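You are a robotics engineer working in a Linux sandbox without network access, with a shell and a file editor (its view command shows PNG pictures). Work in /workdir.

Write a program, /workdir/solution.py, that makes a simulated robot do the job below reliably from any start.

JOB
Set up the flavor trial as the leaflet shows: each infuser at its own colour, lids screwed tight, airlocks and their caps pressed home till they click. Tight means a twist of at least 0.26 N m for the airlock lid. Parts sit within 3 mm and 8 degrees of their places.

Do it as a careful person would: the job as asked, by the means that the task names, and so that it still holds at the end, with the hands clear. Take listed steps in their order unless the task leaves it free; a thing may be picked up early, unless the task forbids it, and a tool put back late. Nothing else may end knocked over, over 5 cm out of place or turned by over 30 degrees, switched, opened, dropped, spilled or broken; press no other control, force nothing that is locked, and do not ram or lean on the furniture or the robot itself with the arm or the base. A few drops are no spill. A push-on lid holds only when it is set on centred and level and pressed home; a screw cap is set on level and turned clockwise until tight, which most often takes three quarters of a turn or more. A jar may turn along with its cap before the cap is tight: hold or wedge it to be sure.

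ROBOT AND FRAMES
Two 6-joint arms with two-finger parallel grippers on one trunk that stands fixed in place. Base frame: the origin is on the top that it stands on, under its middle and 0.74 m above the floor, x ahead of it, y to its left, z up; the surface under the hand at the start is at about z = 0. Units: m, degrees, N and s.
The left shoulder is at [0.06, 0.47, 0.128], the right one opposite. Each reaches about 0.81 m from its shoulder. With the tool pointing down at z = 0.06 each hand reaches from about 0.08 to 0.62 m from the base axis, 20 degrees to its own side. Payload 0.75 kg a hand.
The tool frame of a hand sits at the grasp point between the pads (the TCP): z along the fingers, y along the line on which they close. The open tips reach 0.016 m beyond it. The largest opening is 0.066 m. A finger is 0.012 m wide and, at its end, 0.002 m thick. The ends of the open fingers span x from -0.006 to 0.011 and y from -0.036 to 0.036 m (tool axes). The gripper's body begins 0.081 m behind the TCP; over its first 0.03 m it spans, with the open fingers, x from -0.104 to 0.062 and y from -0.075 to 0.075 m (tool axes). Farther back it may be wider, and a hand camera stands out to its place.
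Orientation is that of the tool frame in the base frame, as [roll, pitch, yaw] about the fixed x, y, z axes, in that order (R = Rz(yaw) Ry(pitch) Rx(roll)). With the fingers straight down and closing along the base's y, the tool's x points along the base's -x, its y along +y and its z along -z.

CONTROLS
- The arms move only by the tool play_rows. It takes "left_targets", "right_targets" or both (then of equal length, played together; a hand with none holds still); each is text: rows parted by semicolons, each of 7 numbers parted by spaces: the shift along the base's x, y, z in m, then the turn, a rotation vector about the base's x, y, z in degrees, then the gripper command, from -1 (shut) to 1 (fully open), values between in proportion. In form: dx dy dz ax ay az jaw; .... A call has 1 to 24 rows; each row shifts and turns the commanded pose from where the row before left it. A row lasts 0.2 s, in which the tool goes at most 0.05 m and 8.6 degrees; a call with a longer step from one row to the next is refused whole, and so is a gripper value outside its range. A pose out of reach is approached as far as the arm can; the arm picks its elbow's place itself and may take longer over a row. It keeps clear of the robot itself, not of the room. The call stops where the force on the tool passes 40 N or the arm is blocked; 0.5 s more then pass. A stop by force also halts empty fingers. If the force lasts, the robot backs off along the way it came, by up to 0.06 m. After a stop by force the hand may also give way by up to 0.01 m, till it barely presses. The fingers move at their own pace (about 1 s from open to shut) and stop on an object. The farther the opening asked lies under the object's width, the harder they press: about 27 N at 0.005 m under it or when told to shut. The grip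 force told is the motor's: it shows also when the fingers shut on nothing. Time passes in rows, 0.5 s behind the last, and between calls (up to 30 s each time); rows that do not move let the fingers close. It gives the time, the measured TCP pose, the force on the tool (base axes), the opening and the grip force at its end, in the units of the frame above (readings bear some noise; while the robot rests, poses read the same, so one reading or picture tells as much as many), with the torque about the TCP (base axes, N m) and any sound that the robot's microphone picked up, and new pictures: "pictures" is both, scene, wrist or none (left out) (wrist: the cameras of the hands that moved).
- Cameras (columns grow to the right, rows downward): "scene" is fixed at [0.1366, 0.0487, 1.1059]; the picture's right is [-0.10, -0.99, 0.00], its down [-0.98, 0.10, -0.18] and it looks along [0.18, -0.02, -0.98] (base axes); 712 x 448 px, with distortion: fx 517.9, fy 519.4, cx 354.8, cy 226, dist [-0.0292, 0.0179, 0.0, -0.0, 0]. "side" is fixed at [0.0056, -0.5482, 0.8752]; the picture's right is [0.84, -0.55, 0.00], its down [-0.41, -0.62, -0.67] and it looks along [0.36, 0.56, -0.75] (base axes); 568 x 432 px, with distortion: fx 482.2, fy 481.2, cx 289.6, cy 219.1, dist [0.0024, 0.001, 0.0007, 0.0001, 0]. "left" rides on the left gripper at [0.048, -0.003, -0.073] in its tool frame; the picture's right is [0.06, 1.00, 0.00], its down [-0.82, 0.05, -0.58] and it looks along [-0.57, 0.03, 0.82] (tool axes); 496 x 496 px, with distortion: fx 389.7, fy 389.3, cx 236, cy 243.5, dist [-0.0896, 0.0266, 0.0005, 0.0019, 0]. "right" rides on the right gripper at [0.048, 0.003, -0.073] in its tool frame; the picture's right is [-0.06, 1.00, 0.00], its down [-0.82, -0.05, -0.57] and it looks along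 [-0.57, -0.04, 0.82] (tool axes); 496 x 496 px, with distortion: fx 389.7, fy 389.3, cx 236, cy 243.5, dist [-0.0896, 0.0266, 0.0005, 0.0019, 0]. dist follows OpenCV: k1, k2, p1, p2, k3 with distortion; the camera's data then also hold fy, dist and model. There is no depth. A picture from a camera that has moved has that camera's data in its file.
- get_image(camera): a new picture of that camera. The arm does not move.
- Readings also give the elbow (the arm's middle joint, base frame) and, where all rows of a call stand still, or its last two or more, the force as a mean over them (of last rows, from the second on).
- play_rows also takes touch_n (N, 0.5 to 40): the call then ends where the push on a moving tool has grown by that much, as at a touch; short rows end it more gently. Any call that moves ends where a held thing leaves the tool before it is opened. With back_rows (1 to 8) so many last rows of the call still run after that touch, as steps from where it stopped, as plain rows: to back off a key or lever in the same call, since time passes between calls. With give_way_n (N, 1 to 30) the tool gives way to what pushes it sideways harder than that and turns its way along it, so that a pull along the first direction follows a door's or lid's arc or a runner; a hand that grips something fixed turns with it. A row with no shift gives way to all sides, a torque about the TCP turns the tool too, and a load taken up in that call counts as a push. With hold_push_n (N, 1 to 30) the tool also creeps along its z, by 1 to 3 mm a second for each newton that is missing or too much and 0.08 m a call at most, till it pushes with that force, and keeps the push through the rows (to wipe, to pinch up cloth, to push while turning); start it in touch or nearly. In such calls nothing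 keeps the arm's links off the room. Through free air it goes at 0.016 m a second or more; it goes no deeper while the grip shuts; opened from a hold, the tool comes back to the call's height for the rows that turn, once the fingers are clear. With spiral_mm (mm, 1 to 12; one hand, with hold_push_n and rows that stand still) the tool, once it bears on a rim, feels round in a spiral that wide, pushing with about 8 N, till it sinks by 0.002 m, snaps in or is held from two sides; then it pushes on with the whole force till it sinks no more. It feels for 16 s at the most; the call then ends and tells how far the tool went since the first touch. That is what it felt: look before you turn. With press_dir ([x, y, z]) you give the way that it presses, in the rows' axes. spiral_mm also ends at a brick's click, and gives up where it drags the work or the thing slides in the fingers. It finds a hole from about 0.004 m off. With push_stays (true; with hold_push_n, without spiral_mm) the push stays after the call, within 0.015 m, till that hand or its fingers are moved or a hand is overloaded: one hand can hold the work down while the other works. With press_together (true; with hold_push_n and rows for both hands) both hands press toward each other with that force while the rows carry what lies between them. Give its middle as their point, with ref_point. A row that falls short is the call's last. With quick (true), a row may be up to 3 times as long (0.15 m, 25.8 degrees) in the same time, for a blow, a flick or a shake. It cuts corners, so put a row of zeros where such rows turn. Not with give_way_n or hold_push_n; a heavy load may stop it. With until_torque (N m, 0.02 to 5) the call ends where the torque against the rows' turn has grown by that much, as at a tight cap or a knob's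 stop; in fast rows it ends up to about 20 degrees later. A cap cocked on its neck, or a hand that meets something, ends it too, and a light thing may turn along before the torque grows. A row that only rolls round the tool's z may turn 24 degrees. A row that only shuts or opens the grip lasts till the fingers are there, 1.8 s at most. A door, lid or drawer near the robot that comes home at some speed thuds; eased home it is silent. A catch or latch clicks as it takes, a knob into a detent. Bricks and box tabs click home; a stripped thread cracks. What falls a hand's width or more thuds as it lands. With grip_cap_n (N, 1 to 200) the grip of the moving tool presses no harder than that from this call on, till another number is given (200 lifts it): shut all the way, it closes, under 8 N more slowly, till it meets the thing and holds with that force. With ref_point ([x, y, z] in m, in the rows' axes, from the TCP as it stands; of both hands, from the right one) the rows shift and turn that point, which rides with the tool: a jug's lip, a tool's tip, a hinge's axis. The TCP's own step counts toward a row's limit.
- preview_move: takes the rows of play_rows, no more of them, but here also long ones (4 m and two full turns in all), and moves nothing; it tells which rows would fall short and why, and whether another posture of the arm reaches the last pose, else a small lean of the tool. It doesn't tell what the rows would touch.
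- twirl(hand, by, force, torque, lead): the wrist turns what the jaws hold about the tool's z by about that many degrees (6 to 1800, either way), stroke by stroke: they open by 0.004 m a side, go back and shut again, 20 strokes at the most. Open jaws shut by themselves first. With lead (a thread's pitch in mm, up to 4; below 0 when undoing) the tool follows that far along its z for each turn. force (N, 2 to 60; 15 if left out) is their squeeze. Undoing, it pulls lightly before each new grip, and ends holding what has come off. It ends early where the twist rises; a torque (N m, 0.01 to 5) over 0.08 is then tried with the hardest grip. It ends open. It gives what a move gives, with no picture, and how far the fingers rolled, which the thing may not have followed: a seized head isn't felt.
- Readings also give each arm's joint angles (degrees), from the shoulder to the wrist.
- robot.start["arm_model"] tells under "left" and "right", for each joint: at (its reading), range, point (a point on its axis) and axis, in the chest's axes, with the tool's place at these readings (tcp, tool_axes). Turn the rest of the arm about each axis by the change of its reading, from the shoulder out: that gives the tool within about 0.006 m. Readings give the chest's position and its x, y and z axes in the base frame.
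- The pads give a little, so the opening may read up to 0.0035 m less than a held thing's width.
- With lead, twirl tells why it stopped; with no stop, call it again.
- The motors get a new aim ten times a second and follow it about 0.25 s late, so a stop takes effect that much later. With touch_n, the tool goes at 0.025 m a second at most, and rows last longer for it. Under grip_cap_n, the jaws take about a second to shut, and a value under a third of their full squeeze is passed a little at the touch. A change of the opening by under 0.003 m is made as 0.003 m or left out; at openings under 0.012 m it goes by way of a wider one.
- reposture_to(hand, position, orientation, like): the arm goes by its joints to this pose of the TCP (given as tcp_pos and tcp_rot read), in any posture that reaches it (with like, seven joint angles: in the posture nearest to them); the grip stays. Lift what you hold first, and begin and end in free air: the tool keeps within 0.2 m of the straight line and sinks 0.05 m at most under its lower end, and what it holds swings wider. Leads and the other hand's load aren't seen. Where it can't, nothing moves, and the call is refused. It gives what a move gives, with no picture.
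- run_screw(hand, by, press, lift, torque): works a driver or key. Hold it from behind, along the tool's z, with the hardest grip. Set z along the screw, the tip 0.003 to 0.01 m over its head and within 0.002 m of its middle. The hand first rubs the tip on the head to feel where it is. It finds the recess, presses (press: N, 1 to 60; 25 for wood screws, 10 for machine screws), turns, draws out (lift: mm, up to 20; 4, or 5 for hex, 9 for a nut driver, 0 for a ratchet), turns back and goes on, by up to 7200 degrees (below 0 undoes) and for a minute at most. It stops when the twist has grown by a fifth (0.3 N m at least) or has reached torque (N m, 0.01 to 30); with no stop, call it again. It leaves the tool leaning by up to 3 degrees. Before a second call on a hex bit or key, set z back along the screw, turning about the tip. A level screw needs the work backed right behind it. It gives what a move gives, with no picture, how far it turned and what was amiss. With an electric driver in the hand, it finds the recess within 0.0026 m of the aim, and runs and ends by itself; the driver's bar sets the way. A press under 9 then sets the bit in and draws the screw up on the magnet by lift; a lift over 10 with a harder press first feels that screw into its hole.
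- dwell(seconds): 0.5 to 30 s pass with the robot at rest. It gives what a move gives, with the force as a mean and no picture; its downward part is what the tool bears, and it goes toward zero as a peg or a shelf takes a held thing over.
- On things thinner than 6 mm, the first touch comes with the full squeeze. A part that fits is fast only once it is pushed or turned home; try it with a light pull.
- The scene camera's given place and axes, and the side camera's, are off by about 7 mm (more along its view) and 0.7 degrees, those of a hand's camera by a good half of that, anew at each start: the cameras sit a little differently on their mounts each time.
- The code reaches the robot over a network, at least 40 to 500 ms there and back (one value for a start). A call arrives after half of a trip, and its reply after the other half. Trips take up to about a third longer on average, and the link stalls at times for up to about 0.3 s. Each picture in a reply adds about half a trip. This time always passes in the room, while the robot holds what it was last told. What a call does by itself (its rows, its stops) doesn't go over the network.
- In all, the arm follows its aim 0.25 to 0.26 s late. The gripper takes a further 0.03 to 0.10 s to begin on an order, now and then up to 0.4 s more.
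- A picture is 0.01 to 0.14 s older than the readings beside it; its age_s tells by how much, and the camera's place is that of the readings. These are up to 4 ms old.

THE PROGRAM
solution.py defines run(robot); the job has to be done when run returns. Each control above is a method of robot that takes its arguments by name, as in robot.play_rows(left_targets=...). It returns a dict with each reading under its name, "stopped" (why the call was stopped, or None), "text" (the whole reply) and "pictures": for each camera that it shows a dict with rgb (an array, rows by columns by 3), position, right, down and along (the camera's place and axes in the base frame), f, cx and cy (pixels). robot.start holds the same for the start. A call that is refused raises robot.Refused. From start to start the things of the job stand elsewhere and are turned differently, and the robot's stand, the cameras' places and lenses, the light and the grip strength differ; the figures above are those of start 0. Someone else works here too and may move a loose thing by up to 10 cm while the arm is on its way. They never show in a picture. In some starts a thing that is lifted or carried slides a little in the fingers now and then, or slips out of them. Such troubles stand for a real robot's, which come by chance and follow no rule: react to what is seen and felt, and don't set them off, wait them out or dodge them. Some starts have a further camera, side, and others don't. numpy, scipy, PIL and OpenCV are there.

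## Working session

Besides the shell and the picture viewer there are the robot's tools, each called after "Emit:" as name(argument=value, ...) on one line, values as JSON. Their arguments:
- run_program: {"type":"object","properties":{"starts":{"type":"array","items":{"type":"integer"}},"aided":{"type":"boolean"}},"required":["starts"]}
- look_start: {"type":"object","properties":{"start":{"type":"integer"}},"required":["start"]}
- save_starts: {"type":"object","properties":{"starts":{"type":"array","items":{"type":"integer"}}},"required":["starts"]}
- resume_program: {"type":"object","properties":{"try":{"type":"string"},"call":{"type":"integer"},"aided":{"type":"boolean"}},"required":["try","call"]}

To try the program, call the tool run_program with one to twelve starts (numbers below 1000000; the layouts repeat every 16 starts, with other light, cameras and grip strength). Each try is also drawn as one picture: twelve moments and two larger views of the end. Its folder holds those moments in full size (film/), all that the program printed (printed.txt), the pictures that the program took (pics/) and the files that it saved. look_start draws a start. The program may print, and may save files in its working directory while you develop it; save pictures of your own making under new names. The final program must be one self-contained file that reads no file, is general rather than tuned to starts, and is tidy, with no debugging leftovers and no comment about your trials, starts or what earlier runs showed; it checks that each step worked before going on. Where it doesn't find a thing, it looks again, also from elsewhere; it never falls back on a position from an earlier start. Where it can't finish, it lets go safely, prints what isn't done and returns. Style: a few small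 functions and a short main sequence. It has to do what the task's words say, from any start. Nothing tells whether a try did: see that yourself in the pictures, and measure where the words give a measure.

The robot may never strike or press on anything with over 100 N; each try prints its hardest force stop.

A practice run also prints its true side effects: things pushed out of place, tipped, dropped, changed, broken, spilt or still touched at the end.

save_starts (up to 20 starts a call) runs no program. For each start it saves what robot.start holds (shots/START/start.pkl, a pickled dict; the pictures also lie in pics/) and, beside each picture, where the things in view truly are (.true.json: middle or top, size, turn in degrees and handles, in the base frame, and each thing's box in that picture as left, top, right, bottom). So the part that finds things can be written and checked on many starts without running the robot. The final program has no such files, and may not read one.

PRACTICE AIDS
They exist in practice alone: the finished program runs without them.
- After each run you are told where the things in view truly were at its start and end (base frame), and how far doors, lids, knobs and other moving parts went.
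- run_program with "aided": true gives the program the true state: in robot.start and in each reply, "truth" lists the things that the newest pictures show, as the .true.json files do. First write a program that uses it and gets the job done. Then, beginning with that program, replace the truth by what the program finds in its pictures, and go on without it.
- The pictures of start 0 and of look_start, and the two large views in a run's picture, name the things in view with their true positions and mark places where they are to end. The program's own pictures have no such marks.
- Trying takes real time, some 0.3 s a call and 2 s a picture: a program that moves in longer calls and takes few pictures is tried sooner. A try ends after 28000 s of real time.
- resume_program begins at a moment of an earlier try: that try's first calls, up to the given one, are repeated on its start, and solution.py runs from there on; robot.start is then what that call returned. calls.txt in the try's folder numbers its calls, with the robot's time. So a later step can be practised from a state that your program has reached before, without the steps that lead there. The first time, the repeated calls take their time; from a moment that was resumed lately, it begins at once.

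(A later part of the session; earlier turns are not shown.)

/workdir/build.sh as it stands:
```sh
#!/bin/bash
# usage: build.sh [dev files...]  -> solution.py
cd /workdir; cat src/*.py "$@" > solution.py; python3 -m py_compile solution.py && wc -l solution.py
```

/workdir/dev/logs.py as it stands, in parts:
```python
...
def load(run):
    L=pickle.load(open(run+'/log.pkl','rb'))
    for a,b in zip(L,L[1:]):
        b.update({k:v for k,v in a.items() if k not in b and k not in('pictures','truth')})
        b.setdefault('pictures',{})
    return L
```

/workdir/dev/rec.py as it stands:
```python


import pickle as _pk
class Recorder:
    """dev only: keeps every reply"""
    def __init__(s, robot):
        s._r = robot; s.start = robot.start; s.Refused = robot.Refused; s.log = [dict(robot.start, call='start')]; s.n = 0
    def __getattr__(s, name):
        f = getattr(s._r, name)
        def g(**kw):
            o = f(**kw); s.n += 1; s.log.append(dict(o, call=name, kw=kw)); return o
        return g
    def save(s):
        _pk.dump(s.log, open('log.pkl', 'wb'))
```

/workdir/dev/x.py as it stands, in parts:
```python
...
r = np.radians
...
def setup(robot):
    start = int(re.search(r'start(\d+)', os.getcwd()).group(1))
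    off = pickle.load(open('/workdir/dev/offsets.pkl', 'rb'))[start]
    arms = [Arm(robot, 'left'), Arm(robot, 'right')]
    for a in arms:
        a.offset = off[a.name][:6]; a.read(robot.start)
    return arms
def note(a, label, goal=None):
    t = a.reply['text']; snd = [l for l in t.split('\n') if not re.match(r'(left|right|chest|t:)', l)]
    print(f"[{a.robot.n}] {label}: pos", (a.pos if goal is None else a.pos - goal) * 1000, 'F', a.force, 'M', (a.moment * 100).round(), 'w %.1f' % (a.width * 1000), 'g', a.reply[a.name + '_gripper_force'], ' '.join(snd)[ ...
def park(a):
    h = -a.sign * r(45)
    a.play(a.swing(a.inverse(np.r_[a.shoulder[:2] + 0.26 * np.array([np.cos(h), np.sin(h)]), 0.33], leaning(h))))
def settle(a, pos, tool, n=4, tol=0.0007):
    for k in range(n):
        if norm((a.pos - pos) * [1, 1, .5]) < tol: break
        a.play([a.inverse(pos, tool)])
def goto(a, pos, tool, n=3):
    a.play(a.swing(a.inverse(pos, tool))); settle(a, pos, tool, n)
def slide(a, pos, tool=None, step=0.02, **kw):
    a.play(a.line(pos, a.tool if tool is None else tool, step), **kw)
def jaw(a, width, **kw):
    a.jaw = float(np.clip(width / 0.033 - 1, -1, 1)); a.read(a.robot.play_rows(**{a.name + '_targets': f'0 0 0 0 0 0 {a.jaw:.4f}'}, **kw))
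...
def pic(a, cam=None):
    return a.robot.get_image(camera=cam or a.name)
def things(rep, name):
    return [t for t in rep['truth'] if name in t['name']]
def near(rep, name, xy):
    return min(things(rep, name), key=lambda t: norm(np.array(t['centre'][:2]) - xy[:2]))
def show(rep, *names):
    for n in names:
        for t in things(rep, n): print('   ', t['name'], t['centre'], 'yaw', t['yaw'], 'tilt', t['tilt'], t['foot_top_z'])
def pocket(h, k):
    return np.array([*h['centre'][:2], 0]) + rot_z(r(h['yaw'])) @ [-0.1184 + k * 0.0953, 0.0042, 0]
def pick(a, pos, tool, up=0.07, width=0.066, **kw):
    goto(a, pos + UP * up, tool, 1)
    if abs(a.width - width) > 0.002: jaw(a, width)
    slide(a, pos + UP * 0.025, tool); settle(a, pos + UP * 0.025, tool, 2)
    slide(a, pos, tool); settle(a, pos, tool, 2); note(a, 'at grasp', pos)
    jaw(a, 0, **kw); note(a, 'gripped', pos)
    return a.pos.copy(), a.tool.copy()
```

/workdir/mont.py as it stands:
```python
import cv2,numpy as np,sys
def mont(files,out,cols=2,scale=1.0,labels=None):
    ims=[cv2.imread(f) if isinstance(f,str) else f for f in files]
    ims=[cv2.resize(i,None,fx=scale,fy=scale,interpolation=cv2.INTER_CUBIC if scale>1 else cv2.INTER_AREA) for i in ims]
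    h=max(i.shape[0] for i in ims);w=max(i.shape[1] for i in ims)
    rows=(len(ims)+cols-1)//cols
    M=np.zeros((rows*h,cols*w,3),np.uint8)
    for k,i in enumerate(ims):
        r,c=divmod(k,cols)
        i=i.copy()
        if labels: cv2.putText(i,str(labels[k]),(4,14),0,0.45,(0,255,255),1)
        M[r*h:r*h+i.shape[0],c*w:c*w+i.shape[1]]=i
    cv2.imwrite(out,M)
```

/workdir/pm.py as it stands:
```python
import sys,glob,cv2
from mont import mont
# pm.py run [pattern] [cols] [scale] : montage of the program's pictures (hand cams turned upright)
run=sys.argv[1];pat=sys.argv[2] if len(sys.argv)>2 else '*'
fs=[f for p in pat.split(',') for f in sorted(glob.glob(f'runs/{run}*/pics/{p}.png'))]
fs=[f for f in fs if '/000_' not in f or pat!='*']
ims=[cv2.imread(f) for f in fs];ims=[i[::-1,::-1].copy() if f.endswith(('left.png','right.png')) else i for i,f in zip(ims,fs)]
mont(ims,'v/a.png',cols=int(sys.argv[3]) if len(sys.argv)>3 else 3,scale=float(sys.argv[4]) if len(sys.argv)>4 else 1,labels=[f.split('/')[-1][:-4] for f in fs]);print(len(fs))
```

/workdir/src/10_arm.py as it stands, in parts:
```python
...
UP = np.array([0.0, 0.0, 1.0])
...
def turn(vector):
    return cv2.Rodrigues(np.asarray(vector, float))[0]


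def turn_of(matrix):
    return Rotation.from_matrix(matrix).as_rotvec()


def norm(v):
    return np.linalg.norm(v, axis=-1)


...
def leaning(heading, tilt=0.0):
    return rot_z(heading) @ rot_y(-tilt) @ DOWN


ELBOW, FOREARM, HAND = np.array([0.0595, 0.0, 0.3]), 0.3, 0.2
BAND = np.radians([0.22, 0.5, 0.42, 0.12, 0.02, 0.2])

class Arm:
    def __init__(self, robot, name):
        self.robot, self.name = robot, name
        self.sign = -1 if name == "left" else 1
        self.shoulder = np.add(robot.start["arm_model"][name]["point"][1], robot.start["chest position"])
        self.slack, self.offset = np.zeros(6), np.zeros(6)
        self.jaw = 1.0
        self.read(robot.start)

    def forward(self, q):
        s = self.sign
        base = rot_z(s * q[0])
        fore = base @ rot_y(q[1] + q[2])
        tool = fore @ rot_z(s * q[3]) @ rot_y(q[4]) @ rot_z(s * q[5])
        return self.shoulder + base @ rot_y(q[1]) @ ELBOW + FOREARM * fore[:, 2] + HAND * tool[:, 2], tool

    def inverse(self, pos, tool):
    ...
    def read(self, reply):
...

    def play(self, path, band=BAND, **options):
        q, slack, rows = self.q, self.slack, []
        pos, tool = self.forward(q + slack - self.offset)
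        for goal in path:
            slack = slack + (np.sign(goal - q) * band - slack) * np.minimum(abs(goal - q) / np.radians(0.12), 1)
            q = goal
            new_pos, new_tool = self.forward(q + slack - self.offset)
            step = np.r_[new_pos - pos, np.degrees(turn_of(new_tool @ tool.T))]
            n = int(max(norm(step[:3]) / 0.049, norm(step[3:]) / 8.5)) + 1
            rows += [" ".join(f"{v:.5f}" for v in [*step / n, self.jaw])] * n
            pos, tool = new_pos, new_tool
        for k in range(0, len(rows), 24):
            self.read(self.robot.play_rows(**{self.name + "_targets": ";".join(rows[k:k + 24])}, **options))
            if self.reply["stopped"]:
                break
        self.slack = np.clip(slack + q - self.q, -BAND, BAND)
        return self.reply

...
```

Emit:
run_program(starts=[16], aided=true)

```text
start 16: the program ran to its end; ended at 105 s after 84 calls; force stops 0; side effects: none; picture: runs/011_start16/film.png
truly, at the start (base frame, m): jar holder middle [0.33, 0.04, 0.017], turned -90.0 degrees; trial jar middle [0.13, 0.026, 0.048], turned -160.0 degrees; ginger infuser middle [0.456, 0.291, 0.024], turned 6.0 degrees; airlock bell middle [0.479, -0.149, 0.019], turned 88.0 degrees; trial jar middle [0.384, 0.421, 0.048], turned -169.0 degrees; berry infuser middle [0.279, 0.444, 0.024], turned 23.0 degrees; airlock bell middle [0.524, -0.013, 0.019], turned 76.0 degrees; trial jar middle [0.489, 0.406, 0.048], turned -41.0 degrees; mint infuser middle [0.343, 0.323, 0.024], turned -74.0 degrees; airlock bell middle [0.092, -0.085, 0.019], turned 157.0 degrees; stick thermometer middle [0.455, -0.05, 0.067], turned -90.0 degrees; airlock lid middle [0.232, -0.248, 0.011], turned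 132.0 degrees; airlock body middle [0.407, 0.162, 0.018], turned -157.0 degrees; airlock cap middle [0.235, 0.197, 0.006], turned 169.0 degrees; airlock lid middle [0.337, -0.193, 0.011], turned -29.0 degrees; airlock body middle [0.484, 0.2, 0.018], turned 142.0 degrees
truly, at the end (base frame, m): jar holder middle [0.33, 0.04, 0.017], turned -90.0 degrees; trial jar middle [0.13, 0.026, 0.048], turned -160.0 degrees; ginger infuser middle [0.456, 0.291, 0.024], turned 6.0 degrees; airlock bell middle [0.479, -0.149, 0.019], turned 88.0 degrees; trial jar middle [0.384, 0.421, 0.048], turned -169.0 degrees; berry infuser middle [0.279, 0.444, 0.024], turned 23.0 degrees; airlock bell middle [0.524, -0.013, 0.019], turned 76.0 degrees; trial jar middle [0.489, 0.406, 0.048], turned -41.0 degrees; mint infuser middle [0.343, 0.323, 0.024], turned -74.0 degrees; airlock bell middle [0.092, -0.085, 0.019], turned 157.0 degrees; stick thermometer middle [0.455, -0.05, 0.067], turned -90.0 degrees; airlock lid middle [0.232, -0.248, 0.011], turned 132.0 degrees; airlock body middle [0.407, 0.162, 0.018], turned -157.0 degrees; airlock cap middle [0.235, 0.197, 0.006], turned 169.0 degrees; airlock lid middle [0.337, -0.193, 0.011], turned -29.0 degrees; airlock body middle [0.484, 0.2, 0.018], turned 142.0 degrees
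 0.60 [-0.33 -0.30  0.18  0.68  0.51  0.05] [ 1.23  0.61  0.77] [-0.70 -1.80 -2.10]
j4 0.75 [-0.30 -0.34  0.25  0.63  0.19  0.06] [ 1.62  1.42  0.81] [ 3.50  6.10  1.10]
j4 0.90 [-0.29 -0.34  0.47  1.00 -0.20  0.08] [ 0.80  2.71 -0.33] [  7.10  11.80   2.70]
j4 1.05 [-0.32 -0.37  0.53  1.10 -0.25  0.06] [ 0.70  2.70 -0.34] [ 5.30  7.60  1.50]
j4 1.20 [-0.33 -0.39  0.55  1.10 -0.24  0.05] [ 0.70  2.60 -0.24] [ 5.20  8.00  1.40]
j4 1.05 [-0.32 -0.41  0.57  1.10 -0.26  0.06] [ 0.60  2.60 -0.24] [ 6.30  7.60  2.30]
j4 0.90 [-0.32 -0.41  0.57  1.10 -0.26  0.06] [ 0.60  2.60 -0.24] [ 4.50  7.10  0.90]
j4 0.75 [-0.31 -0.42  0.58  1.10 -0.25  0.07] [ 0.50  2.60 -0.14] [ 2.90  4.40  0.20]
j4 0.60 [-0.28 -0.38  0.52  0.86  0.11  0.10] [ 0.42  1.40 -0.24] [-0.30 -1.30 -1.60]
j4 0.45 [-0.28 -0.46  0.64  0.84 -0.02  0.09] [ 0.52  1.40 -0.13] [-1.00 -2.50 -2.00]
j4 0.30 [-0.25 -0.41  0.53  0.76  0.15  0.12] [ 0.42  1.21 -0.03] [-1.90 -3.40 -3.00]
j4 0.15 [-0.28 -0.36  0.38  0.27  0.33  0.05] [ 2.04  0.02  0.23] [-2.70 -3.50 -3.20]
j4 -0.00 [-0.29 -0.44  0.51  0.25  0.19  0.14] [ 2.14  0.02  0.34] [-1.30 -1.90 -0.70]
j1 0.15 [-0.29 -0.44  0.48  0.25  0.21  0.04] [ 2.14  0.02  0.44] [-5.70 -8.60 -4.70]
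j1 0.30 [-0.27 -0.44  0.48  0.23  0.13  0.05] [ 2.24  0.33  0.56] [-0.60 -1.40 -0.90]
j1 0.45 [-0.16 -0.40  0.36  0.22  0.10  0.16] [ 1.72  1.23  0.77] [ 3.70  5.80  1.50]
j1 0.60 [-0.11 -0.46  0.48  0.22  0.04  0.21] [ 1.22  1.33  0.67] [-0.30 -0.80 -2.50]
j1 0.75 [ 0.12 -0.46  0.47  0.22  0.05  0.24] [-0.59  2.44  0.77] [ 2.90  4.80  1.00]
j1 0.90 [ 0.16 -0.41  0.35  0.20  0.01  0.18] [-0.60  3.04  0.88] [ 5.90  8.90  3.30]
j1 1.05 [ 0.33 -0.46  0.50  0.18 -0.18  0.24] [-1.72  3.95  0.59] [ 5.20  6.90  1.50]
j1 1.20 [ 0.54 -0.53  0.61  0.18 -0.22  0.25] [-3.53  4.75  0.69] [ 2.90  4.10  0.90]
j1 1.05 [ 0.55 -0.45  0.46  0.20 -0.05  0.16] [-3.63  4.75  0.68] [ 6.50  8.70  3.00]
j1 0.90 [ 0.55 -0.45  0.46  0.20 -0.05  0.16] [-3.63  4.75  0.68] [ 4.40  6.70  1.40]
j1 0.75 [ 0.51 -0.52  0.59  0.28 -0.22  0.13] [-3.53  4.84  0.68] [ 4.20  7.70  2.30]
j1 0.60 [ 0.51 -0.48  0.52  0.28 -0.19  0.13] [-3.43  4.95  0.68] [ 0.30  2.70 -1.00]
j1 0.45 [ 0.50 -0.49  0.58  0.26 -0.34  0.21] [-3.14  5.15  0.49] [  7.00  11.70   3.30]
j1 0.30 [ 0.32 -0.53  0.67  0.28 -0.30  0.13] [-2.02  3.94  0.28] [-0.20  2.00 -2.00]
j1 0.15 [ 0.15 -0.50  0.59  0.28 -0.24  0.17] [-0.71  3.24  0.48] [ 2.70  4.90  0.20]
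j1 -0.00 [ 0.02 -0.58  0.75  0.28 -0.32  0.13] [ 0.21  2.33  0.38] [ 1.90  4.00 -1.20]
```

```bash
cd /workdir && head -40 runs/011_start16/printed.txt
```

```text
fast [-0.03  0.22 -0.30 -0.06  0.29  0.18] [ 2.40  2.88 -1.39] [  7.20  12.60   3.60]
fast [-0.05  0.40 -0.54 -0.04  0.44  0.26] [ 2.70  3.08 -1.80] [  8.80  13.90   2.80]
fast [-0.09  0.41 -0.46 -0.02  0.45  0.23] [ 2.81  2.68 -2.31] [  9.90  14.70   2.50]
fast [-0.10  0.32 -0.24 -0.02  0.33  0.21] [ 2.71  2.38 -2.61] [  9.90  14.80   2.90]
fast [-0.11  0.66 -0.55  0.01  0.49  0.21] [ 3.01  2.89 -4.13] [  9.90  16.80   2.70]
dwell [-0.11  0.51 -0.31 -0.00  0.30  0.29] [ 3.01  2.69 -4.02] [  8.50  13.90   3.30]
slow [-0.16  0.42 -0.19 -0.01  0.27  0.24] [ 3.22  2.18 -3.82] [  8.00  14.20   2.40]
slow [-0.16  0.37 -0.39 -0.04  0.32  0.25] [ 3.51  2.48 -2.30] [  9.60  14.00   3.70]
slow [-0.16  0.33 -0.30 -0.04  0.27  0.25] [ 3.41  2.38 -2.40] [  8.60  15.00   2.80]
slow [-0.18  0.29 -0.41 -0.06  0.32  0.23] [ 3.71  2.38 -1.49] [  8.70  14.00   3.40]
slow [-0.22  0.39 -0.65  0.04  0.45  0.21] [ 3.90  2.68 -1.10] [  8.90  13.30   3.10]
dwell [-0.19  0.35 -0.61 -0.06  0.46  0.32] [ 3.91  2.48 -0.99] [  7.40  12.60   2.30]
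dither [-0.36  0.06 -0.07 -0.02  0.42  0.25] [ 4.24  0.26 -1.12] [ 4.50  6.80  0.80]
dither [-0.35 -0.23  0.30  0.21  0.49  0.29] [ 2.55 -0.57 -0.48] [-3.10 -3.70 -2.60]
dither [-0.30 -0.36  0.41  0.04  0.13  0.21] [ 3.15  0.04  0.08] [ 3.20  5.00  0.20]
dither [-0.27 -0.39  0.17 -0.03  0.63  0.06] [ 2.55 -0.77  1.67] [-4.80 -7.60 -3.50]
dither [-0.32 -0.07  0.21  0.12  0.54  0.11] [ 2.76 -0.46 -1.47] [ 1.10  2.00 -1.10]
j5 0.15 [-0.32 -0.16  0.36  0.11  0.40  0.11] [ 2.76 -0.46 -1.36] [ 1.00  1.70 -0.70]
j5 0.30 [-0.35 -0.16  0.38  0.17  0.15  0.07] [ 3.25  0.14 -1.55] [ 7.20  9.70  2.90]
j5 0.45 [-0.35 -0.16  0.38  0.17  0.15  0.07] [ 3.25  0.14 -1.55] [  5.50  10.00   2.20]
j5 0.60 [-0.33 -0.21  0.63  0.12  0.27  0.09] [ 2.57 -0.86 -2.37] [ 3.00  3.30 -0.70]
j5 0.75 [-0.35 -0.18  0.54  0.16  0.52  0.09] [ 2.27 -1.37 -2.20] [ 1.90  2.90 -1.20]
j5 0.90 [-0.31 -0.26  0.64  0.11  0.82  0.13] [ 1.39 -2.48 -1.92] [ 2.20  3.40 -0.30]
j5 1.05 [-0.31 -0.26  0.62  0.11  0.84  0.13] [ 1.39 -2.48 -1.82] [ 2.30  4.00 -1.80]
j5 1.20 [-0.35 -0.21  0.56  0.17  1.24  0.00] [ 0.90 -3.59 -1.97] [-0.20 -1.10 -2.00]
j5 1.05 [-0.35 -0.31  0.68  0.16  1.12  0.00] [ 0.91 -3.60 -1.76] [-0.40 -0.30 -2.30]
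j5 0.90 [-0.35 -0.24  0.54  0.17  1.30  0.01] [ 0.80 -3.70 -1.57] [-5.50 -7.30 -4.40]
j5 0.75 [-0.31 -0.31  0.62  0.22  0.98  0.04] [ 0.79 -2.69 -1.35] [-0.60 -0.30 -1.70]
j5 0.60 [-0.29 -0.26  0.27  0.19  1.07  0.07] [ 1.17 -1.99 -0.02] [-1.10 -1.60 -2.40]
j5 0.45 [-0.28 -0.21  0.16  0.08  1.05  0.06] [ 1.67 -1.78  0.10] [-3.40 -6.30 -4.20]
j5 0.30 [-0.35 -0.25  0.24  0.27  0.37  0.09] [ 2.74  0.03  0.04] [  6.60  10.40   3.30]
j5 0.15 [-0.34 -0.33  0.37  0.25  0.21  0.09] [ 2.74  0.13  0.05] [ 3.10  4.20  0.20]
j5 -0.00 [-0.35 -0.29  0.31  0.27  0.34  0.09] [ 2.65 -0.07  0.04] [-0.50 -0.80 -2.30]
j4 0.15 [-0.34 -0.27  0.25  0.27  0.37  0.10] [ 2.64  0.03  0.14] [-0.20 -1.70 -1.70]
j4 0.30 [-0.35 -0.27  0.22  0.29  0.51  0.10] [ 2.45 -0.28  0.32] [-3.30 -5.50 -4.00]
j4 0.45 [-0.30 -0.31  0.21  0.58  0.50  0.07] [ 1.23  0.51  0.69] [-2.10 -2.60 -1.60]
j4 0.60 [-0.33 -0.30  0.18  0.68  0.51  0.05] [ 1.23  0.61  0.77] [-0.70 -1.80 -2.10]
j4 0.75 [-0.30 -0.34  0.25  0.63  0.19  0.06] [ 1.62  1.42  0.81] [ 3.50  6.10  1.10]
j4 0.90 [-0.29 -0.34  0.47  1.00 -0.20  0.08] [ 0.80  2.71 -0.33] [  7.10  11.80   2.70]
j4 1.05 [-0.32 -0.37  0.53  1.10 -0.25  0.06] [ 0.70  2.70 -0.34] [ 5.30  7.60  1.50]
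```

```bash
cd /workdir && python3 - <<'EOF'
s=open('/workdir/src/10_arm.py').read()
i=s.index('    def play(')
s=s[:i]+'''    def play(self, path, **options):
        q, rows = self.aim, []
        pos, tool = self.forward(q + self.slack - self.offset)
        for goal in path:
            self.slack += (np.sign(goal - q) * BAND - self.slack) * np.minimum(abs(goal - q) / np.radians(0.3), 1)
            q = goal
            new_pos, new_tool = self.forward(q + self.slack - self.offset)
            step = np.r_[new_pos - pos, np.degrees(turn_of(new_tool @ tool.T))]
            n = int(max(norm(step[:3]) / 0.049, norm(step[3:]) / 8.5)) + 1
            rows += [" ".join(f"{v:.5f}" for v in [*step / n, self.jaw])] * n
            pos, tool = new_pos, new_tool
        for k in range(0, len(rows), 24):
            self.read(self.robot.play_rows(**{self.name + "_targets": ";".join(rows[k:k + 24])}, **options))
            if self.reply["stopped"]:
                break
        self.aim = self.q if self.reply["stopped"] else q
        return self.reply

    def line(self, pos, tool, step=0.04):
        start, held = self.forward(self.aim)
        spin = turn_of(tool @ held.T)
        n = int(max(norm(pos - start) / step, norm(spin) / 0.13)) + 1
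        return [self.inverse(start + (pos - start) * k / n, turn(spin * k / n) @ held) for k in range(1, n + 1)]

    def swing(self, q):
        n = int(max(abs(q - self.aim)[:3].max() / 0.07, abs(q - self.aim)[3:].max() / 0.12)) + 1
        return [self.aim + (q - self.aim) * k / n for k in range(1, n + 1)]

    def settle(self, pos, tool, tries=3, within=0.0008):
        goal = self.inverse(pos, tool)
        onward = self.inverse(pos - 0.015 * UP, tool) - goal
        back = goal - np.where(onward < -1e-3, -1, 1) * np.radians(0.35)
        for k in range(tries):
            self.aim = self.q if k < 2 else (self.q + goal) / 2
            self.play([back, back, (back + goal) / 2, goal])
            if norm((self.pos - pos) * [1, 1, 0.4]) < within:
                break
'''
s=s.replace("        self.read(robot.start)\n","        self.read(robot.start)\n        self.aim = self.q\n")
s=s.replace("BAND = np.radians([0.22, 0.5, 0.42, 0.12, 0.02, 0.2])","BAND = np.radians([0.3, 0.55, 0.5, 0.14, 0.1, 0.2])")
open('/workdir/src/10_arm.py','w').write(s)
s=open('/workdir/dev/x.py').read()
s=s.replace("a.read(robot.start)","a.read(robot.start); a.aim = a.q")
s=s.replace('''def settle(a, pos, tool, n=4, tol=0.0007):
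    for k in range(n):
        if norm((a.pos - pos) * [1, 1, .5]) < tol: break
        a.play([a.inverse(pos, tool)])
''','''def settle(a, pos, tool, n=3): a.settle(pos, tool, n)
''')
s=s.replace("slide(a, pos, tool); settle(a, pos, tool, 2); note","slide(a, pos, tool); note")
open('/workdir/dev/x.py','w').write(s)
EOF
cat > dev/e9.py <<'EOF'
def run(robot):
    robot = Recorder(robot); L, R = setup(robot); rng = np.random.default_rng(1)
    for a in (L, R):
        a.play(a.line(np.r_[a.pos[:2] * 0.7 + a.shoulder[:2] * 0.3, 0.3], a.tool))
    for a in (L, R):
        s = a.sign
        for p, hd, tilt in (((.33, .03), 50, 0), ((.33, -.04), 60, 25), ((.2, .2), 20, 0), ((.45, .3), 0, 0), ((.3, .1), 140, 40), ((.25, .05), -20, 10), ((.33, .15), 60, 0)):
            G = np.array([p[0], -s * p[1], 0.2]); tool = leaning(s * r(hd), r(tilt))
            a.aim = a.q; a.play(a.swing(a.inverse(G, tool))); E = [a.pos - G]
            goal = a.inverse(G, tool); onward = a.inverse(G - 0.015 * UP, tool) - goal
            back = goal - np.where(onward < -1e-3, -1, 1) * np.radians(0.35)
            for k in range(3):
                a.aim = a.q if k < 2 else (a.q + goal) / 2
                a.play([back, back, (back + goal) / 2, goal]); E.append(a.pos - G)
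            for k in range(3):
                G = G - UP * 0.01; slide(a, G, tool, 0.004); E.append(a.pos - G)
            E = np.array(E) * 1000; print('lat', norm(E[:, :2]), 'z', E[:, 2])
        a.play(a.line(np.r_[a.pos[:2], 0.3], a.tool)); park(a)
EOF
./build.sh dev/rec.py dev/x.py dev/e9.py
```

```text
192 solution.py
```

Emit:
run_program(starts=[17], aided=true)

```text
start 17: the program ran to its end; ended at 184 s after 106 calls; force stops 0; side effects: none; picture: runs/012_start17/film.png
truly, at the start (base frame, m): jar holder middle [0.315, -0.015, 0.017], turned -86.0 degrees; trial jar middle [0.149, 0.249, 0.048], turned -17.0 degrees; ginger infuser middle [0.465, 0.281, 0.024], turned -133.0 degrees; airlock bell middle [0.337, -0.379, 0.019], turned -133.0 degrees; trial jar middle [0.286, 0.253, 0.048], turned 98.0 degrees; berry infuser middle [0.188, 0.358, 0.024], turned -174.0 degrees; airlock bell middle [0.279, -0.304, 0.019], turned -22.0 degrees; trial jar middle [0.384, 0.24, 0.048], turned -78.0 degrees; mint infuser middle [0.287, 0.351, 0.024], turned -90.0 degrees; airlock bell middle [0.45, -0.264, 0.019], turned -107.0 degrees; stick thermometer middle [0.405, -0.1, 0.067], turned -90.0 degrees; airlock lid middle [0.178, -0.232, 0.011], turned 15.0 degrees; airlock body middle [0.476, 0.148, 0.018], turned -61.0 degrees; airlock cap middle [0.112, 0.1, 0.006], turned 139.0 degrees; airlock lid middle [0.305, -0.238, 0.011], turned -90.0 degrees; airlock body middle [0.488, -0.069, 0.018], turned -17.0 degrees
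truly, at the end (base frame, m): jar holder middle [0.315, -0.015, 0.017], turned -86.0 degrees; trial jar middle [0.149, 0.249, 0.048], turned -17.0 degrees; ginger infuser middle [0.465, 0.281, 0.024], turned -133.0 degrees; airlock bell middle [0.337, -0.379, 0.019], turned -133.0 degrees; trial jar middle [0.286, 0.253, 0.048], turned 98.0 degrees; berry infuser middle [0.188, 0.358, 0.024], turned -174.0 degrees; airlock bell middle [0.279, -0.304, 0.019], turned -22.0 degrees; trial jar middle [0.384, 0.24, 0.048], turned -78.0 degrees; mint infuser middle [0.287, 0.351, 0.024], turned -90.0 degrees; airlock bell middle [0.45, -0.264, 0.019], turned -107.0 degrees; stick thermometer middle [0.405, -0.1, 0.067], turned -90.0 degrees; airlock lid middle [0.178, -0.232, 0.011], turned 15.0 degrees; airlock body middle [0.476, 0.148, 0.018], turned -61.0 degrees; airlock cap middle [0.112, 0.1, 0.006], turned 139.0 degrees; airlock lid middle [0.305, -0.238, 0.011], turned -90.0 degrees; airlock body middle [0.488, -0.069, 0.018], turned -17.0 degrees
lat [4.1 4.7 1.  0.3 0.5 0.8 1.3] z [-10.3  -4.1  -1.2   0.2   0.   -0.3  -0.4]
lat [1.  2.4 1.6 0.7 0.4 1.  1.4] z [-2.7  0.6  0.2  0.5 -1.6  0.1 -2.2]
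lat [1.5 1.5 0.8 0.4 0.8 0.8 1.3] z [15.6  0.1  0.1  1.1 -0.7 -1.  -1. ]
lat [1.8 1.8 0.8 0.3 0.9 0.7 1.1] z [-3.3  0.7  0.3 -0.  -1.3 -0.2 -0.4]
lat [0.8 1.1 1.2 0.2 1.4 1.6 1.6] z [-1.5 -0.2 -2.2 -0.9  0.7  1.8  1.3]
lat [1.8 1.6 0.4 0.4 0.6 0.8 0.8] z [-0.9 -0.2  1.4 -1.6 -1.8 -0.4 -0.9]
lat [0.3 0.7 0.5 1.1 0.5 0.7 1. ] z [ 0.2  1.7  1.1  1.7  0.2  1.1 -1.4]
lat [5.2 4.  0.7 0.4 0.5 0.6 0.9] z [-6.5 -1.7 -4.3  2.4 -2.5 -0.7 -1.7]
lat [0.9 1.8 0.5 0.3 0.8 1.3 1.8] z [-2.8  1.2  1.5  1.6 -0.4 -1.8 -3. ]
lat [0.9 1.  1.4 0.5 0.9 1.4 1.7] z [14.6 -0.5  0.8  1.6  0.  -0.3 -0.3]
lat [1.2 0.9 0.8 0.3 1.3 1.3 1.1] z [-3.1  0.7 -0.3  1.3 -0.8 -0.2  0. ]
lat [1.5 0.6 0.9 0.3 0.8 1.3 1.6] z [-0.8 -2.1  2.5 -1.1  0.9  0.8  1.3]
lat [1.7 1.3 0.5 0.4 0.7 0.5 0.8] z [-1.7 -3.   3.6  2.5  2.1  0.9 -0.8]
lat [1.8 2.  1.9 1.8 0.3 0.5 0.7] z [2.3 0.4 1.4 2.2 0.5 0.4 0.1]
```

```bash
cd /workdir && cat > dev/e10.py <<'EOF'
def lower(a, G, tool, zs, **kw):
    for z in zs:
        slide(a, G + UP * z, tool, 0.005, **kw); note(a, f'down {z}', G)
def carry(a, G, tool, hover, high):
    a.aim = a.q; slide(a, np.r_[a.pos[:2], high]); a.play(a.swing(a.inverse(np.r_[G[:2], high], tool)))
    slide(a, G + UP * (hover + 0.008), tool); settle(a, G + UP * hover, tool); note(a, 'hover', G)
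def run(robot):
    robot = Recorder(robot); L, R = setup(robot); S = robot.start
    for a in (L, R):
        a.play(a.line(np.r_[a.pos[:2] * 0.7 + a.shoulder[:2] * 0.3, 0.3], a.tool))
    H = things(S, 'holder')[0]; P = pocket(H, 2)
    a = R; j = np.array([0.13, 0.026, 0]); tool = leaning(r(70))
    goto(a, np.array([0.2, -0.1, 0.22]), tool, 0)
    p, t = pick(a, j + UP * 0.08, tool)
    hold = t.T @ (j - p); hold[1] = 0
    tool = leaning(r(50)); G = P - tool @ hold
    carry(a, G, tool, 0.042, 0.16); lower(a, G, tool, (0.026, 0.005))
    jaw(a, 0.066); slide(a, a.pos + UP * 0.08); goto(a, np.array([0.25, -0.3, 0.25]), leaning(r(30)), 0)
    a = L; j = np.array([0.343, 0.323, 0.0455]); tool = leaning(r(-30), r(20)); g = np.array([0.002, 0, 0.009])
    p, t = pick(a, j - tool @ g, tool); pic(a)
    hold = t.T @ (j - p); hold[1] = 0
    tool = leaning(r(-60), r(20)); G = P + UP * 0.1045 - tool @ hold
    carry(a, G, tool, 0.052, 0.18); pic(a); show(pic(a, 'side'), 'mint'); lower(a, G, tool, (0.035, 0.015, 0.008, 0.004, 0, -0.004)); pic(a)
    jaw(a, 0.066); slide(a, a.pos + UP * 0.06); show(pic(a), 'mint', 'jar'); goto(a, np.array([0.25, 0.3, 0.25]), leaning(r(-30)), 0)
    a = R; j = np.array([0.337, -0.193, 0]); tool = leaning(r(45))
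    p, t = pick(a, j + UP * 0.0215, tool); pic(a)
    hold = t.T @ (j - p); hold[1] = 0
    tool = leaning(r(-40)); G = P + UP * 0.1 - tool @ hold
    carry(a, G, tool, 0.014, 0.16); pic(a); show(pic(a, 'side'), 'lid'); lower(a, G, tool, (0.004, 0, -0.004, -0.008)); show(pic(a), 'lid')
    pickle.dump([(b.aim, b.slack, b.jaw) for b in (L, R)], open('/workdir/dev/state.pkl', 'wb'))
    robot.save()
EOF
./build.sh dev/rec.py dev/x.py dev/e10.py
```

```text
205 solution.py
```

Emit:
run_program(starts=[16], aided=true)

```text
start 16: the program ran to its end; ended at 98 s after 67 calls; force stops 0; side effects: none; picture: runs/013_start16/film.png
truly, at the start (base frame, m): jar holder middle [0.33, 0.04, 0.017], turned -90.0 degrees; trial jar middle [0.13, 0.026, 0.048], turned -160.0 degrees; ginger infuser middle [0.456, 0.291, 0.024], turned 6.0 degrees; airlock bell middle [0.479, -0.149, 0.019], turned 88.0 degrees; trial jar middle [0.384, 0.421, 0.048], turned -169.0 degrees; berry infuser middle [0.279, 0.444, 0.024], turned 23.0 degrees; airlock bell middle [0.524, -0.013, 0.019], turned 76.0 degrees; trial jar middle [0.489, 0.406, 0.048], turned -41.0 degrees; mint infuser middle [0.343, 0.323, 0.024], turned -74.0 degrees; airlock bell middle [0.092, -0.085, 0.019], turned 157.0 degrees; stick thermometer middle [0.455, -0.05, 0.067], turned -90.0 degrees; airlock lid middle [0.232, -0.248, 0.011], turned 132.0 degrees; airlock body middle [0.407, 0.162, 0.018], turned -157.0 degrees; airlock cap middle [0.235, 0.197, 0.006], turned 169.0 degrees; airlock lid middle [0.337, -0.193, 0.011], turned -29.0 degrees; airlock body middle [0.484, 0.2, 0.018], turned 142.0 degrees
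truly, at the end (base frame, m): jar holder middle [0.329, 0.04, 0.017], turned -90.0 degrees; trial jar middle [0.334, -0.032, 0.056], turned 180.0 degrees; ginger infuser middle [0.456, 0.291, 0.024], turned 6.0 degrees; airlock bell middle [0.479, -0.149, 0.019], turned 88.0 degrees; trial jar middle [0.384, 0.421, 0.048], turned -169.0 degrees; berry infuser middle [0.279, 0.444, 0.024], turned 23.0 degrees; airlock bell middle [0.524, -0.013, 0.019], turned 76.0 degrees; trial jar middle [0.489, 0.406, 0.048], turned -41.0 degrees; mint infuser middle [0.333, -0.031, 0.083], turned -101.0 degrees; airlock bell middle [0.092, -0.085, 0.019], turned 157.0 degrees; stick thermometer middle [0.455, -0.05, 0.067], turned -90.0 degrees; airlock lid middle [0.232, -0.248, 0.011], turned 132.0 degrees; airlock body middle [0.407, 0.162, 0.018], turned -157.0 degrees; airlock cap middle [0.235, 0.197, 0.006], turned 169.0 degrees; airlock lid middle [0.355, -0.273, 0.011], turned -31.0 degrees; airlock body middle [0.484, 0.2, 0.018], turned 142.0 degrees
[8] at grasp: pos [ 0.3 -0.9 -0.2] F [-0.2  1.9  3.2] M [-8. -4.  1.] w 66.1 g 0.1 
[9] gripped: pos [ 0.1 -1.3 -0.7] F [-0.4 -5.7  1.6] M [ 13. -18. -13.] w 51.3 g 30.9 
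[15] hover: pos [ 0.9  0.1 42.8] F [4.  4.4 1.8] M [-2. -7. 11.] w 51.3 g 31.2 
[16] down 0.026: pos [ 0.4 -1.2 25.8] F [4.7 6.3 1.6] M [-7.  1.  4.] w 51.3 g 30.9 
[17] down 0.005: pos [ 0.2 -1.6 11.1] F [2.8 3.1 7. ] M [-18.   2.  10.] w 51.0 g 30.2 
[26] at grasp: pos [-1.3  0.3 -1.1] F [ 1.2 -1.1  4.8] M [7. 9. 3.] w 66.1 g 0.1 
[27] gripped: pos [-2.  -0.5 -2.5] F [ 0.2 -0.1  2.8] M [-12.   4.   2.] w 44.7 g 30.7 
[34] hover: pos [-0.4 -0.4 52.9] F [ 4.4 -6.8  3.4] M [18. -5. -8.] w 44.7 g 30.6 
    mint infuser [0.333, -0.031, 0.137] yaw -101.0 tilt 3 [0.112, 0.162]
[37] down 0.035: pos [-1.5 -1.  39.2] F [ 1.6 -3.7  3.5] M [8. 9. 0.] w 44.7 g 30.4 
[38] down 0.015: pos [-1.6  0.4 19. ] F [ 1.7 -2.3  3.9] M [14. 10. -6.] w 44.7 g 30.1 
[39] down 0.008: pos [-1.9  0.8 11.9] F [ 2.  -1.8  3.9] M [12.  2. -9.] w 44.7 g 30.9 
[40] down 0.004: pos [-0.8  0.1 10.4] F [ 2.4 -4.5  5.3] M [ 8.  1. -3.] w 44.7 g 31.1 
[41] down 0: pos [-0.1 -0.4 10.1] F [ 2.7 -3.8 10. ] M [31. -5. -5.] w 44.7 g 30.8 
[42] down -0.004: pos [ 1.6 -1.3 10.2] F [ 3.3 -5.2 13. ] M [ 31. -11.   5.] w 44.7 g 30.7 
    mint infuser [0.333, -0.031, 0.083] yaw -101.0 tilt 0 [0.059, 0.106]
    jar holder [0.329, 0.04, 0.017] yaw -90.0 tilt 0 [0.0, 0.034]
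    trial jar [0.334, -0.032, 0.056] yaw 180.0 tilt 0 [0.008, 0.103]
    trial jar [0.384, 0.421, 0.048] yaw -169.0 tilt 0 [0.0, 0.095]
    trial jar [0.489, 0.406, 0.048] yaw -41.0 tilt 0 [0.0, 0.095]
[52] at grasp: pos [-0.6 -0.9  0.3] F [0.7 1.2 3.6] M [-7.  4.  6.] w 66.1 g 0.1 
[53] gripped: pos [-1.4 -1.3 -1.6] F [-0.6  0.3  2.2] M [ 3. -1. -5.] w 0.0 g 21.9 
[60] hover: pos [ 0.6  0.1 15.5] F [4.  4.5 3.3] M [-8. -1. 12.] w 0.0 g 22.5 
    airlock lid [0.232, -0.248, 0.011] yaw 132.0 tilt 0 [0.0, 0.022]
    airlock lid [0.355, -0.273, 0.011] yaw -31.0 tilt 0 [0.0, 0.022]
[63] down 0.004: pos [-0.6  0.4  5.8] F [3.7 4.  3. ] M [-5. 14.  7.] w 0.0 g 21.9 
[64] down 0: pos [-0.8 -0.1  1.5] F [3.1 4.5 3. ] M [-4. 11.  9.] w 0.0 g 22.4 
[65] down -0.004: pos [-1.  -0.1 -2.3] F [2.7 3.7 2.4] M [-5.  8.  8.] w 0.0 g 21.9 
[66] down -0.008: pos [-1.1 -0.2 -6.1] F [2.5 2.  2.7] M [-2.  8.  5.] w 0.0 g 21.6 
    airlock lid [0.232, -0.248, 0.011] yaw 132.0 tilt 0 [0.0, 0.022]
    airlock lid [0.355, -0.273, 0.011] yaw -31.0 tilt 0 [0.0, 0.022]
```

```bash
cd /workdir && python3 pm.py 013 '*' 5 0.6; sed -n '44,54p' runs/013_start16/calls.txt | cut -c1-150
```

```text
9
44 67.1 s play_rows
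45 68.6 s play_rows
46 68.8 s get_image
47 72.1 s play_rows
48 74.4 s play_rows
49 75.9 s play_rows
50 77.2 s play_rows
51 78.7 s play_rows
52 79.8 s play_rows
53 81.5 s play_rows
54 81.6 s get_image
```

View /workdir/v/a.png

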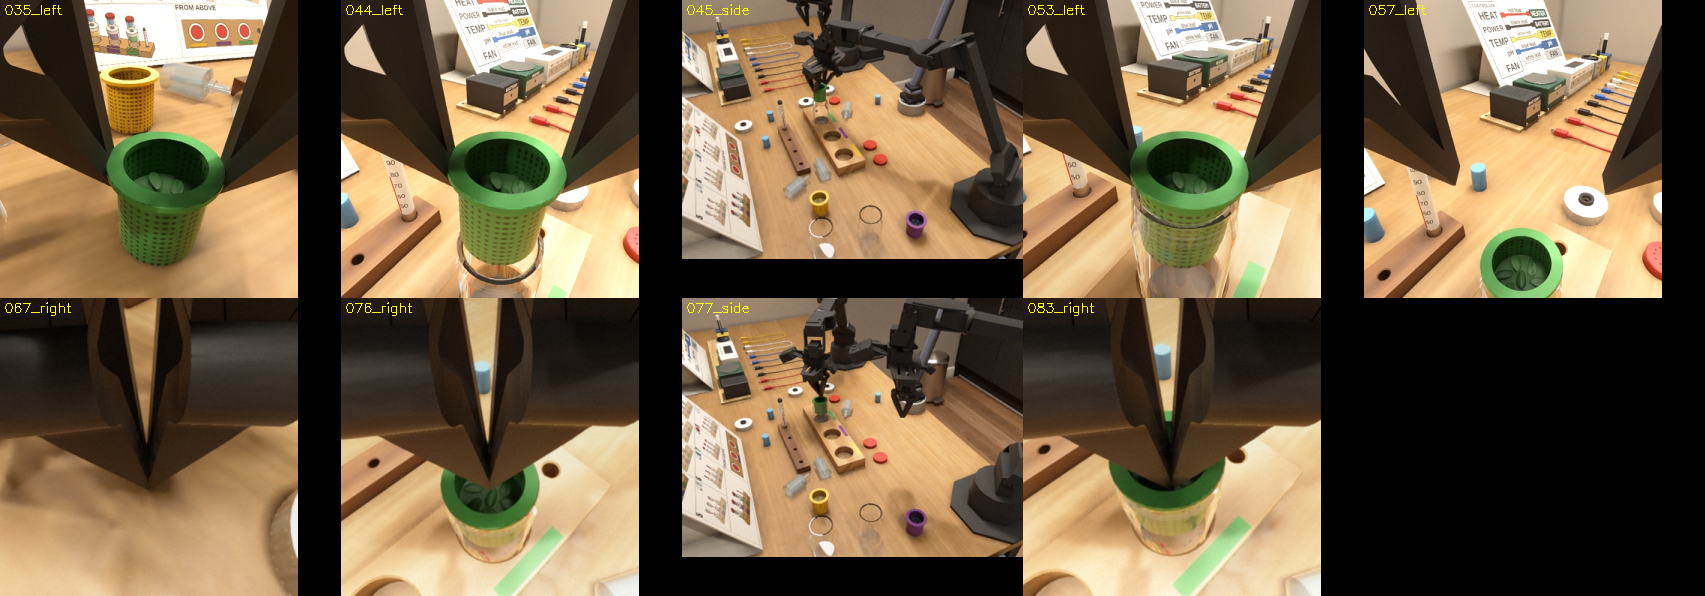

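```bash
cd /workdir && python3 - <<'EOF'
s=open('/workdir/dev/x.py').read()
s=s.replace("    arms = [Arm(","""    if 'arm_model' not in robot.start:
        print('no arm_model; keys', list(robot.start)); robot.start['arm_model'] = pickle.load(open('/workdir/shots/0/start.pkl', 'rb'))['arm_model']
    if 'left_tcp_pos' not in robot.start: robot.start.update(robot.dwell(seconds=0.5))
    arms = [Arm(""")
s+='''def lower(a, G, tool, zs, **kw):
    for z in zs:
        slide(a, G + UP * z, tool, 0.005, **kw); note(a, f'down {z}', G)
def carry(a, G, tool, hover, high):
    a.aim = a.q; slide(a, np.r_[a.pos[:2], high]); a.play(a.swing(a.inverse(np.r_[G[:2], high], tool)))
    slide(a, G + UP * (hover + 0.008), tool); settle(a, G + UP * hover, tool); note(a, 'hover', G)
def find(a, name, xy, tool, up=0.11):
    goto(a, np.r_[xy[:2], up], tool, 0); t = near(pic(a, 'scene'), name, np.array(xy)); print(t); return t
'''
open('/workdir/dev/x.py','w').write(s)
EOF
cat > dev/e11.py <<'EOF'
def run(robot):
    robot = Recorder(robot); L, R = setup(robot); S = robot.start
    P = np.array([0.3337, -0.0317, 0]); a = R; tool = leaning(r(45))
    goto(a, np.array([0.232, -0.248, 0.11]), tool, 0); j = np.array(near(pic(a), 'lid', a.pos)['centre']); j[2] = 0; print(j)
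    p, t = pick(a, j + UP * 0.0205, tool); pic(a)
    hold = t.T @ (j - p); hold[1] = 0
    tool = leaning(r(150)); G = P + UP * 0.1 - tool @ hold
    carry(a, G, tool, 0.014, 0.16); pic(a); show(pic(a, 'side'), 'lid'); lower(a, G, tool, (0.004, 0, -0.004, -0.008, -0.012)); show(pic(a, 'side'), 'lid')
    for k in range(18):
        rows(a, [[0, 0, 0, 0, 0, -7.5]] * 2); note(a, f'turn {15 * k + 15} q6 {np.degrees(a.q[5]):.1f}', G)
        if k % 6 == 5: show(pic(a, 'side'), 'lid', 'jar')
    robot.save()
EOF
./build.sh dev/rec.py dev/x.py dev/e11.py
```

```text
197 solution.py
```

Emit:
resume_program(try="013_start16", call=47, aided=true)

```text
start 16: the program ran to its end; ended at 122 s after 45 calls; force stops 0; side effects: trial infuser is still touched; picture: runs/014_start16/film.png
truly, at the start (base frame, m): jar holder middle [0.33, 0.04, 0.017], turned -90.0 degrees; trial jar middle [0.13, 0.026, 0.048], turned -160.0 degrees; ginger infuser middle [0.456, 0.291, 0.024], turned 6.0 degrees; airlock bell middle [0.479, -0.149, 0.019], turned 88.0 degrees; trial jar middle [0.384, 0.421, 0.048], turned -169.0 degrees; berry infuser middle [0.279, 0.444, 0.024], turned 23.0 degrees; airlock bell middle [0.524, -0.013, 0.019], turned 76.0 degrees; trial jar middle [0.489, 0.406, 0.048], turned -41.0 degrees; mint infuser middle [0.343, 0.323, 0.024], turned -74.0 degrees; airlock bell middle [0.092, -0.085, 0.019], turned 157.0 degrees; stick thermometer middle [0.455, -0.05, 0.067], turned -90.0 degrees; airlock lid middle [0.232, -0.248, 0.011], turned 132.0 degrees; airlock body middle [0.407, 0.162, 0.018], turned -157.0 degrees; airlock cap middle [0.235, 0.197, 0.006], turned 169.0 degrees; airlock lid middle [0.337, -0.193,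 0.011], turned -29.0 degrees; airlock body middle [0.484, 0.2, 0.018], turned 142.0 degrees
truly, at the end (base frame, m): jar holder middle [0.329, 0.04, 0.017], turned -90.0 degrees; trial jar middle [0.333, -0.031, 0.056], turned 179.0 degrees; ginger infuser middle [0.456, 0.291, 0.024], turned 6.0 degrees; airlock bell middle [0.479, -0.149, 0.019], turned 88.0 degrees; trial jar middle [0.384, 0.421, 0.048], turned -169.0 degrees; berry infuser middle [0.279, 0.444, 0.024], turned 23.0 degrees; airlock bell middle [0.524, -0.013, 0.019], turned 76.0 degrees; trial jar middle [0.489, 0.406, 0.048], turned -41.0 degrees; mint infuser middle [0.333, -0.029, 0.083], turned -78.0 degrees; airlock bell middle [0.092, -0.085, 0.019], turned 157.0 degrees; stick thermometer middle [0.455, -0.05, 0.067], turned -90.0 degrees; airlock lid middle [0.152, -0.267, 0.011], turned 134.0 degrees; airlock body middle [0.407, 0.162, 0.018], turned -157.0 degrees; airlock cap middle [0.235, 0.197, 0.006], turned 169.0 degrees; airlock lid middle [0.337, -0.193, 0.011], turned -29.0 degrees; airlock body middle [0.484, 0.2, 0.018], turned 142.0 degrees
 8.6 7.9] M [-10.   2.  14.] w 0.0 g 24.6 
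[30] turn 90 q6 -2.1: pos [ 3.8 -1.7 -9.3] F [7.4 9.2 9.1] M [-8.  6. 14.] w 0.0 g 24.1 
    airlock lid [0.152, -0.267, 0.011] yaw 134.0 tilt 0 [0.0, 0.022]
    airlock lid [0.337, -0.193, 0.011] yaw -29.0 tilt 0 [0.0, 0.022]
    jar holder [0.329, 0.04, 0.017] yaw -90.0 tilt 0 [0.0, 0.034]
    trial jar [0.333, -0.032, 0.056] yaw -180.0 tilt 0 [0.008, 0.103]
    trial jar [0.384, 0.421, 0.048] yaw -169.0 tilt 0 [0.0, 0.095]
    trial jar [0.489, 0.406, 0.048] yaw -41.0 tilt 0 [0.0, 0.095]
[32] turn 105 q6 13.0: pos [ 5.1 -2.7 -9.1] F [7.4 7.6 8.7] M [-9. 10. 14.] w 0.0 g 23.9 
[33] turn 120 q6 28.7: pos [ 3.9 -3.7 -9.4] F [ 0.1 -3.3  3. ] M [11. -6. 16.] w 0.0 g 23.9 
[34] turn 135 q6 44.1: pos [ 2.9 -4.4 -9.1] F [ 0.  -3.3  2.6] M [10. -5.  9.] w 0.0 g 24.2 
[35] turn 150 q6 59.6: pos [ 2.5 -5.7 -9.2] F [ -4.2 -11.    1. ] M [ 7. -3. 11.] w 0.0 g 24.1 
[36] turn 165 q6 74.6: pos [ 1.6 -5.3 -9.3] F [ -5.2 -11.2   2.4] M [ 8. -4. 13.] w 0.0 g 24.5 
[37] turn 180 q6 90.1: pos [ 0.9 -5.3 -9.2] F [-2.5 -8.1  3.6] M [-4. 12. 13.] w 0.0 g 24.5 
    airlock lid [0.152, -0.267, 0.011] yaw 134.0 tilt 0 [0.0, 0.022]
    airlock lid [0.337, -0.193, 0.011] yaw -29.0 tilt 0 [0.0, 0.022]
    jar holder [0.329, 0.04, 0.017] yaw -90.0 tilt 0 [0.0, 0.034]
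    trial jar [0.333, -0.032, 0.056] yaw 180.0 tilt 0 [0.008, 0.103]
    trial jar [0.384, 0.421, 0.048] yaw -169.0 tilt 0 [0.0, 0.095]
    trial jar [0.489, 0.406, 0.048] yaw -41.0 tilt 0 [0.0, 0.095]
[39] turn 195 q6 105.0: pos [ 0.3 -5.  -9.1] F [ -5.6 -12.    2.6] M [ 7.  5. 11.] w 0.0 g 24.4 
[40] turn 210 q6 119.8: pos [-0.4 -4.4 -9.1] F [ -5.9 -12.8   1.8] M [ 8. -1. 13.] w 0.0 g 24.6 
[41] turn 225 q6 134.7: pos [-1.4 -3.9 -8.7] F [ -6.3 -13.1   2. ] M [  8. -11.  14.] w 0.0 g 24.5 
[42] turn 240 q6 149.2: pos [-2.3 -2.9 -8.9] F [ -7.8 -12.    2.7] M [  4. -10.  15.] w 0.0 g 24.6 
[43] turn 255 q6 164.2: pos [-4. -2. -9.] F [ -7.9 -12.    1.7] M [  5. -11.  11.] w 0.0 g 23.4 
[44] turn 270 q6 173.2: pos [-5.1 -1.  -8.9] F [ -7.3 -13.4   2.7] M [ 7. -9. 14.] w 0.0 g 24.1 
    airlock lid [0.152, -0.267, 0.011] yaw 134.0 tilt 0 [0.0, 0.022]
    airlock lid [0.337, -0.193, 0.011] yaw -29.0 tilt 0 [0.0, 0.022]
    jar holder [0.329, 0.04, 0.017] yaw -90.0 tilt 0 [0.0, 0.034]
    trial jar [0.333, -0.031, 0.056] yaw 179.0 tilt 1 [0.008, 0.104]
    trial jar [0.384, 0.421, 0.048] yaw -169.0 tilt 0 [0.0, 0.095]
    trial jar [0.489, 0.406, 0.048] yaw -41.0 tilt 0 [0.0, 0.095]
```

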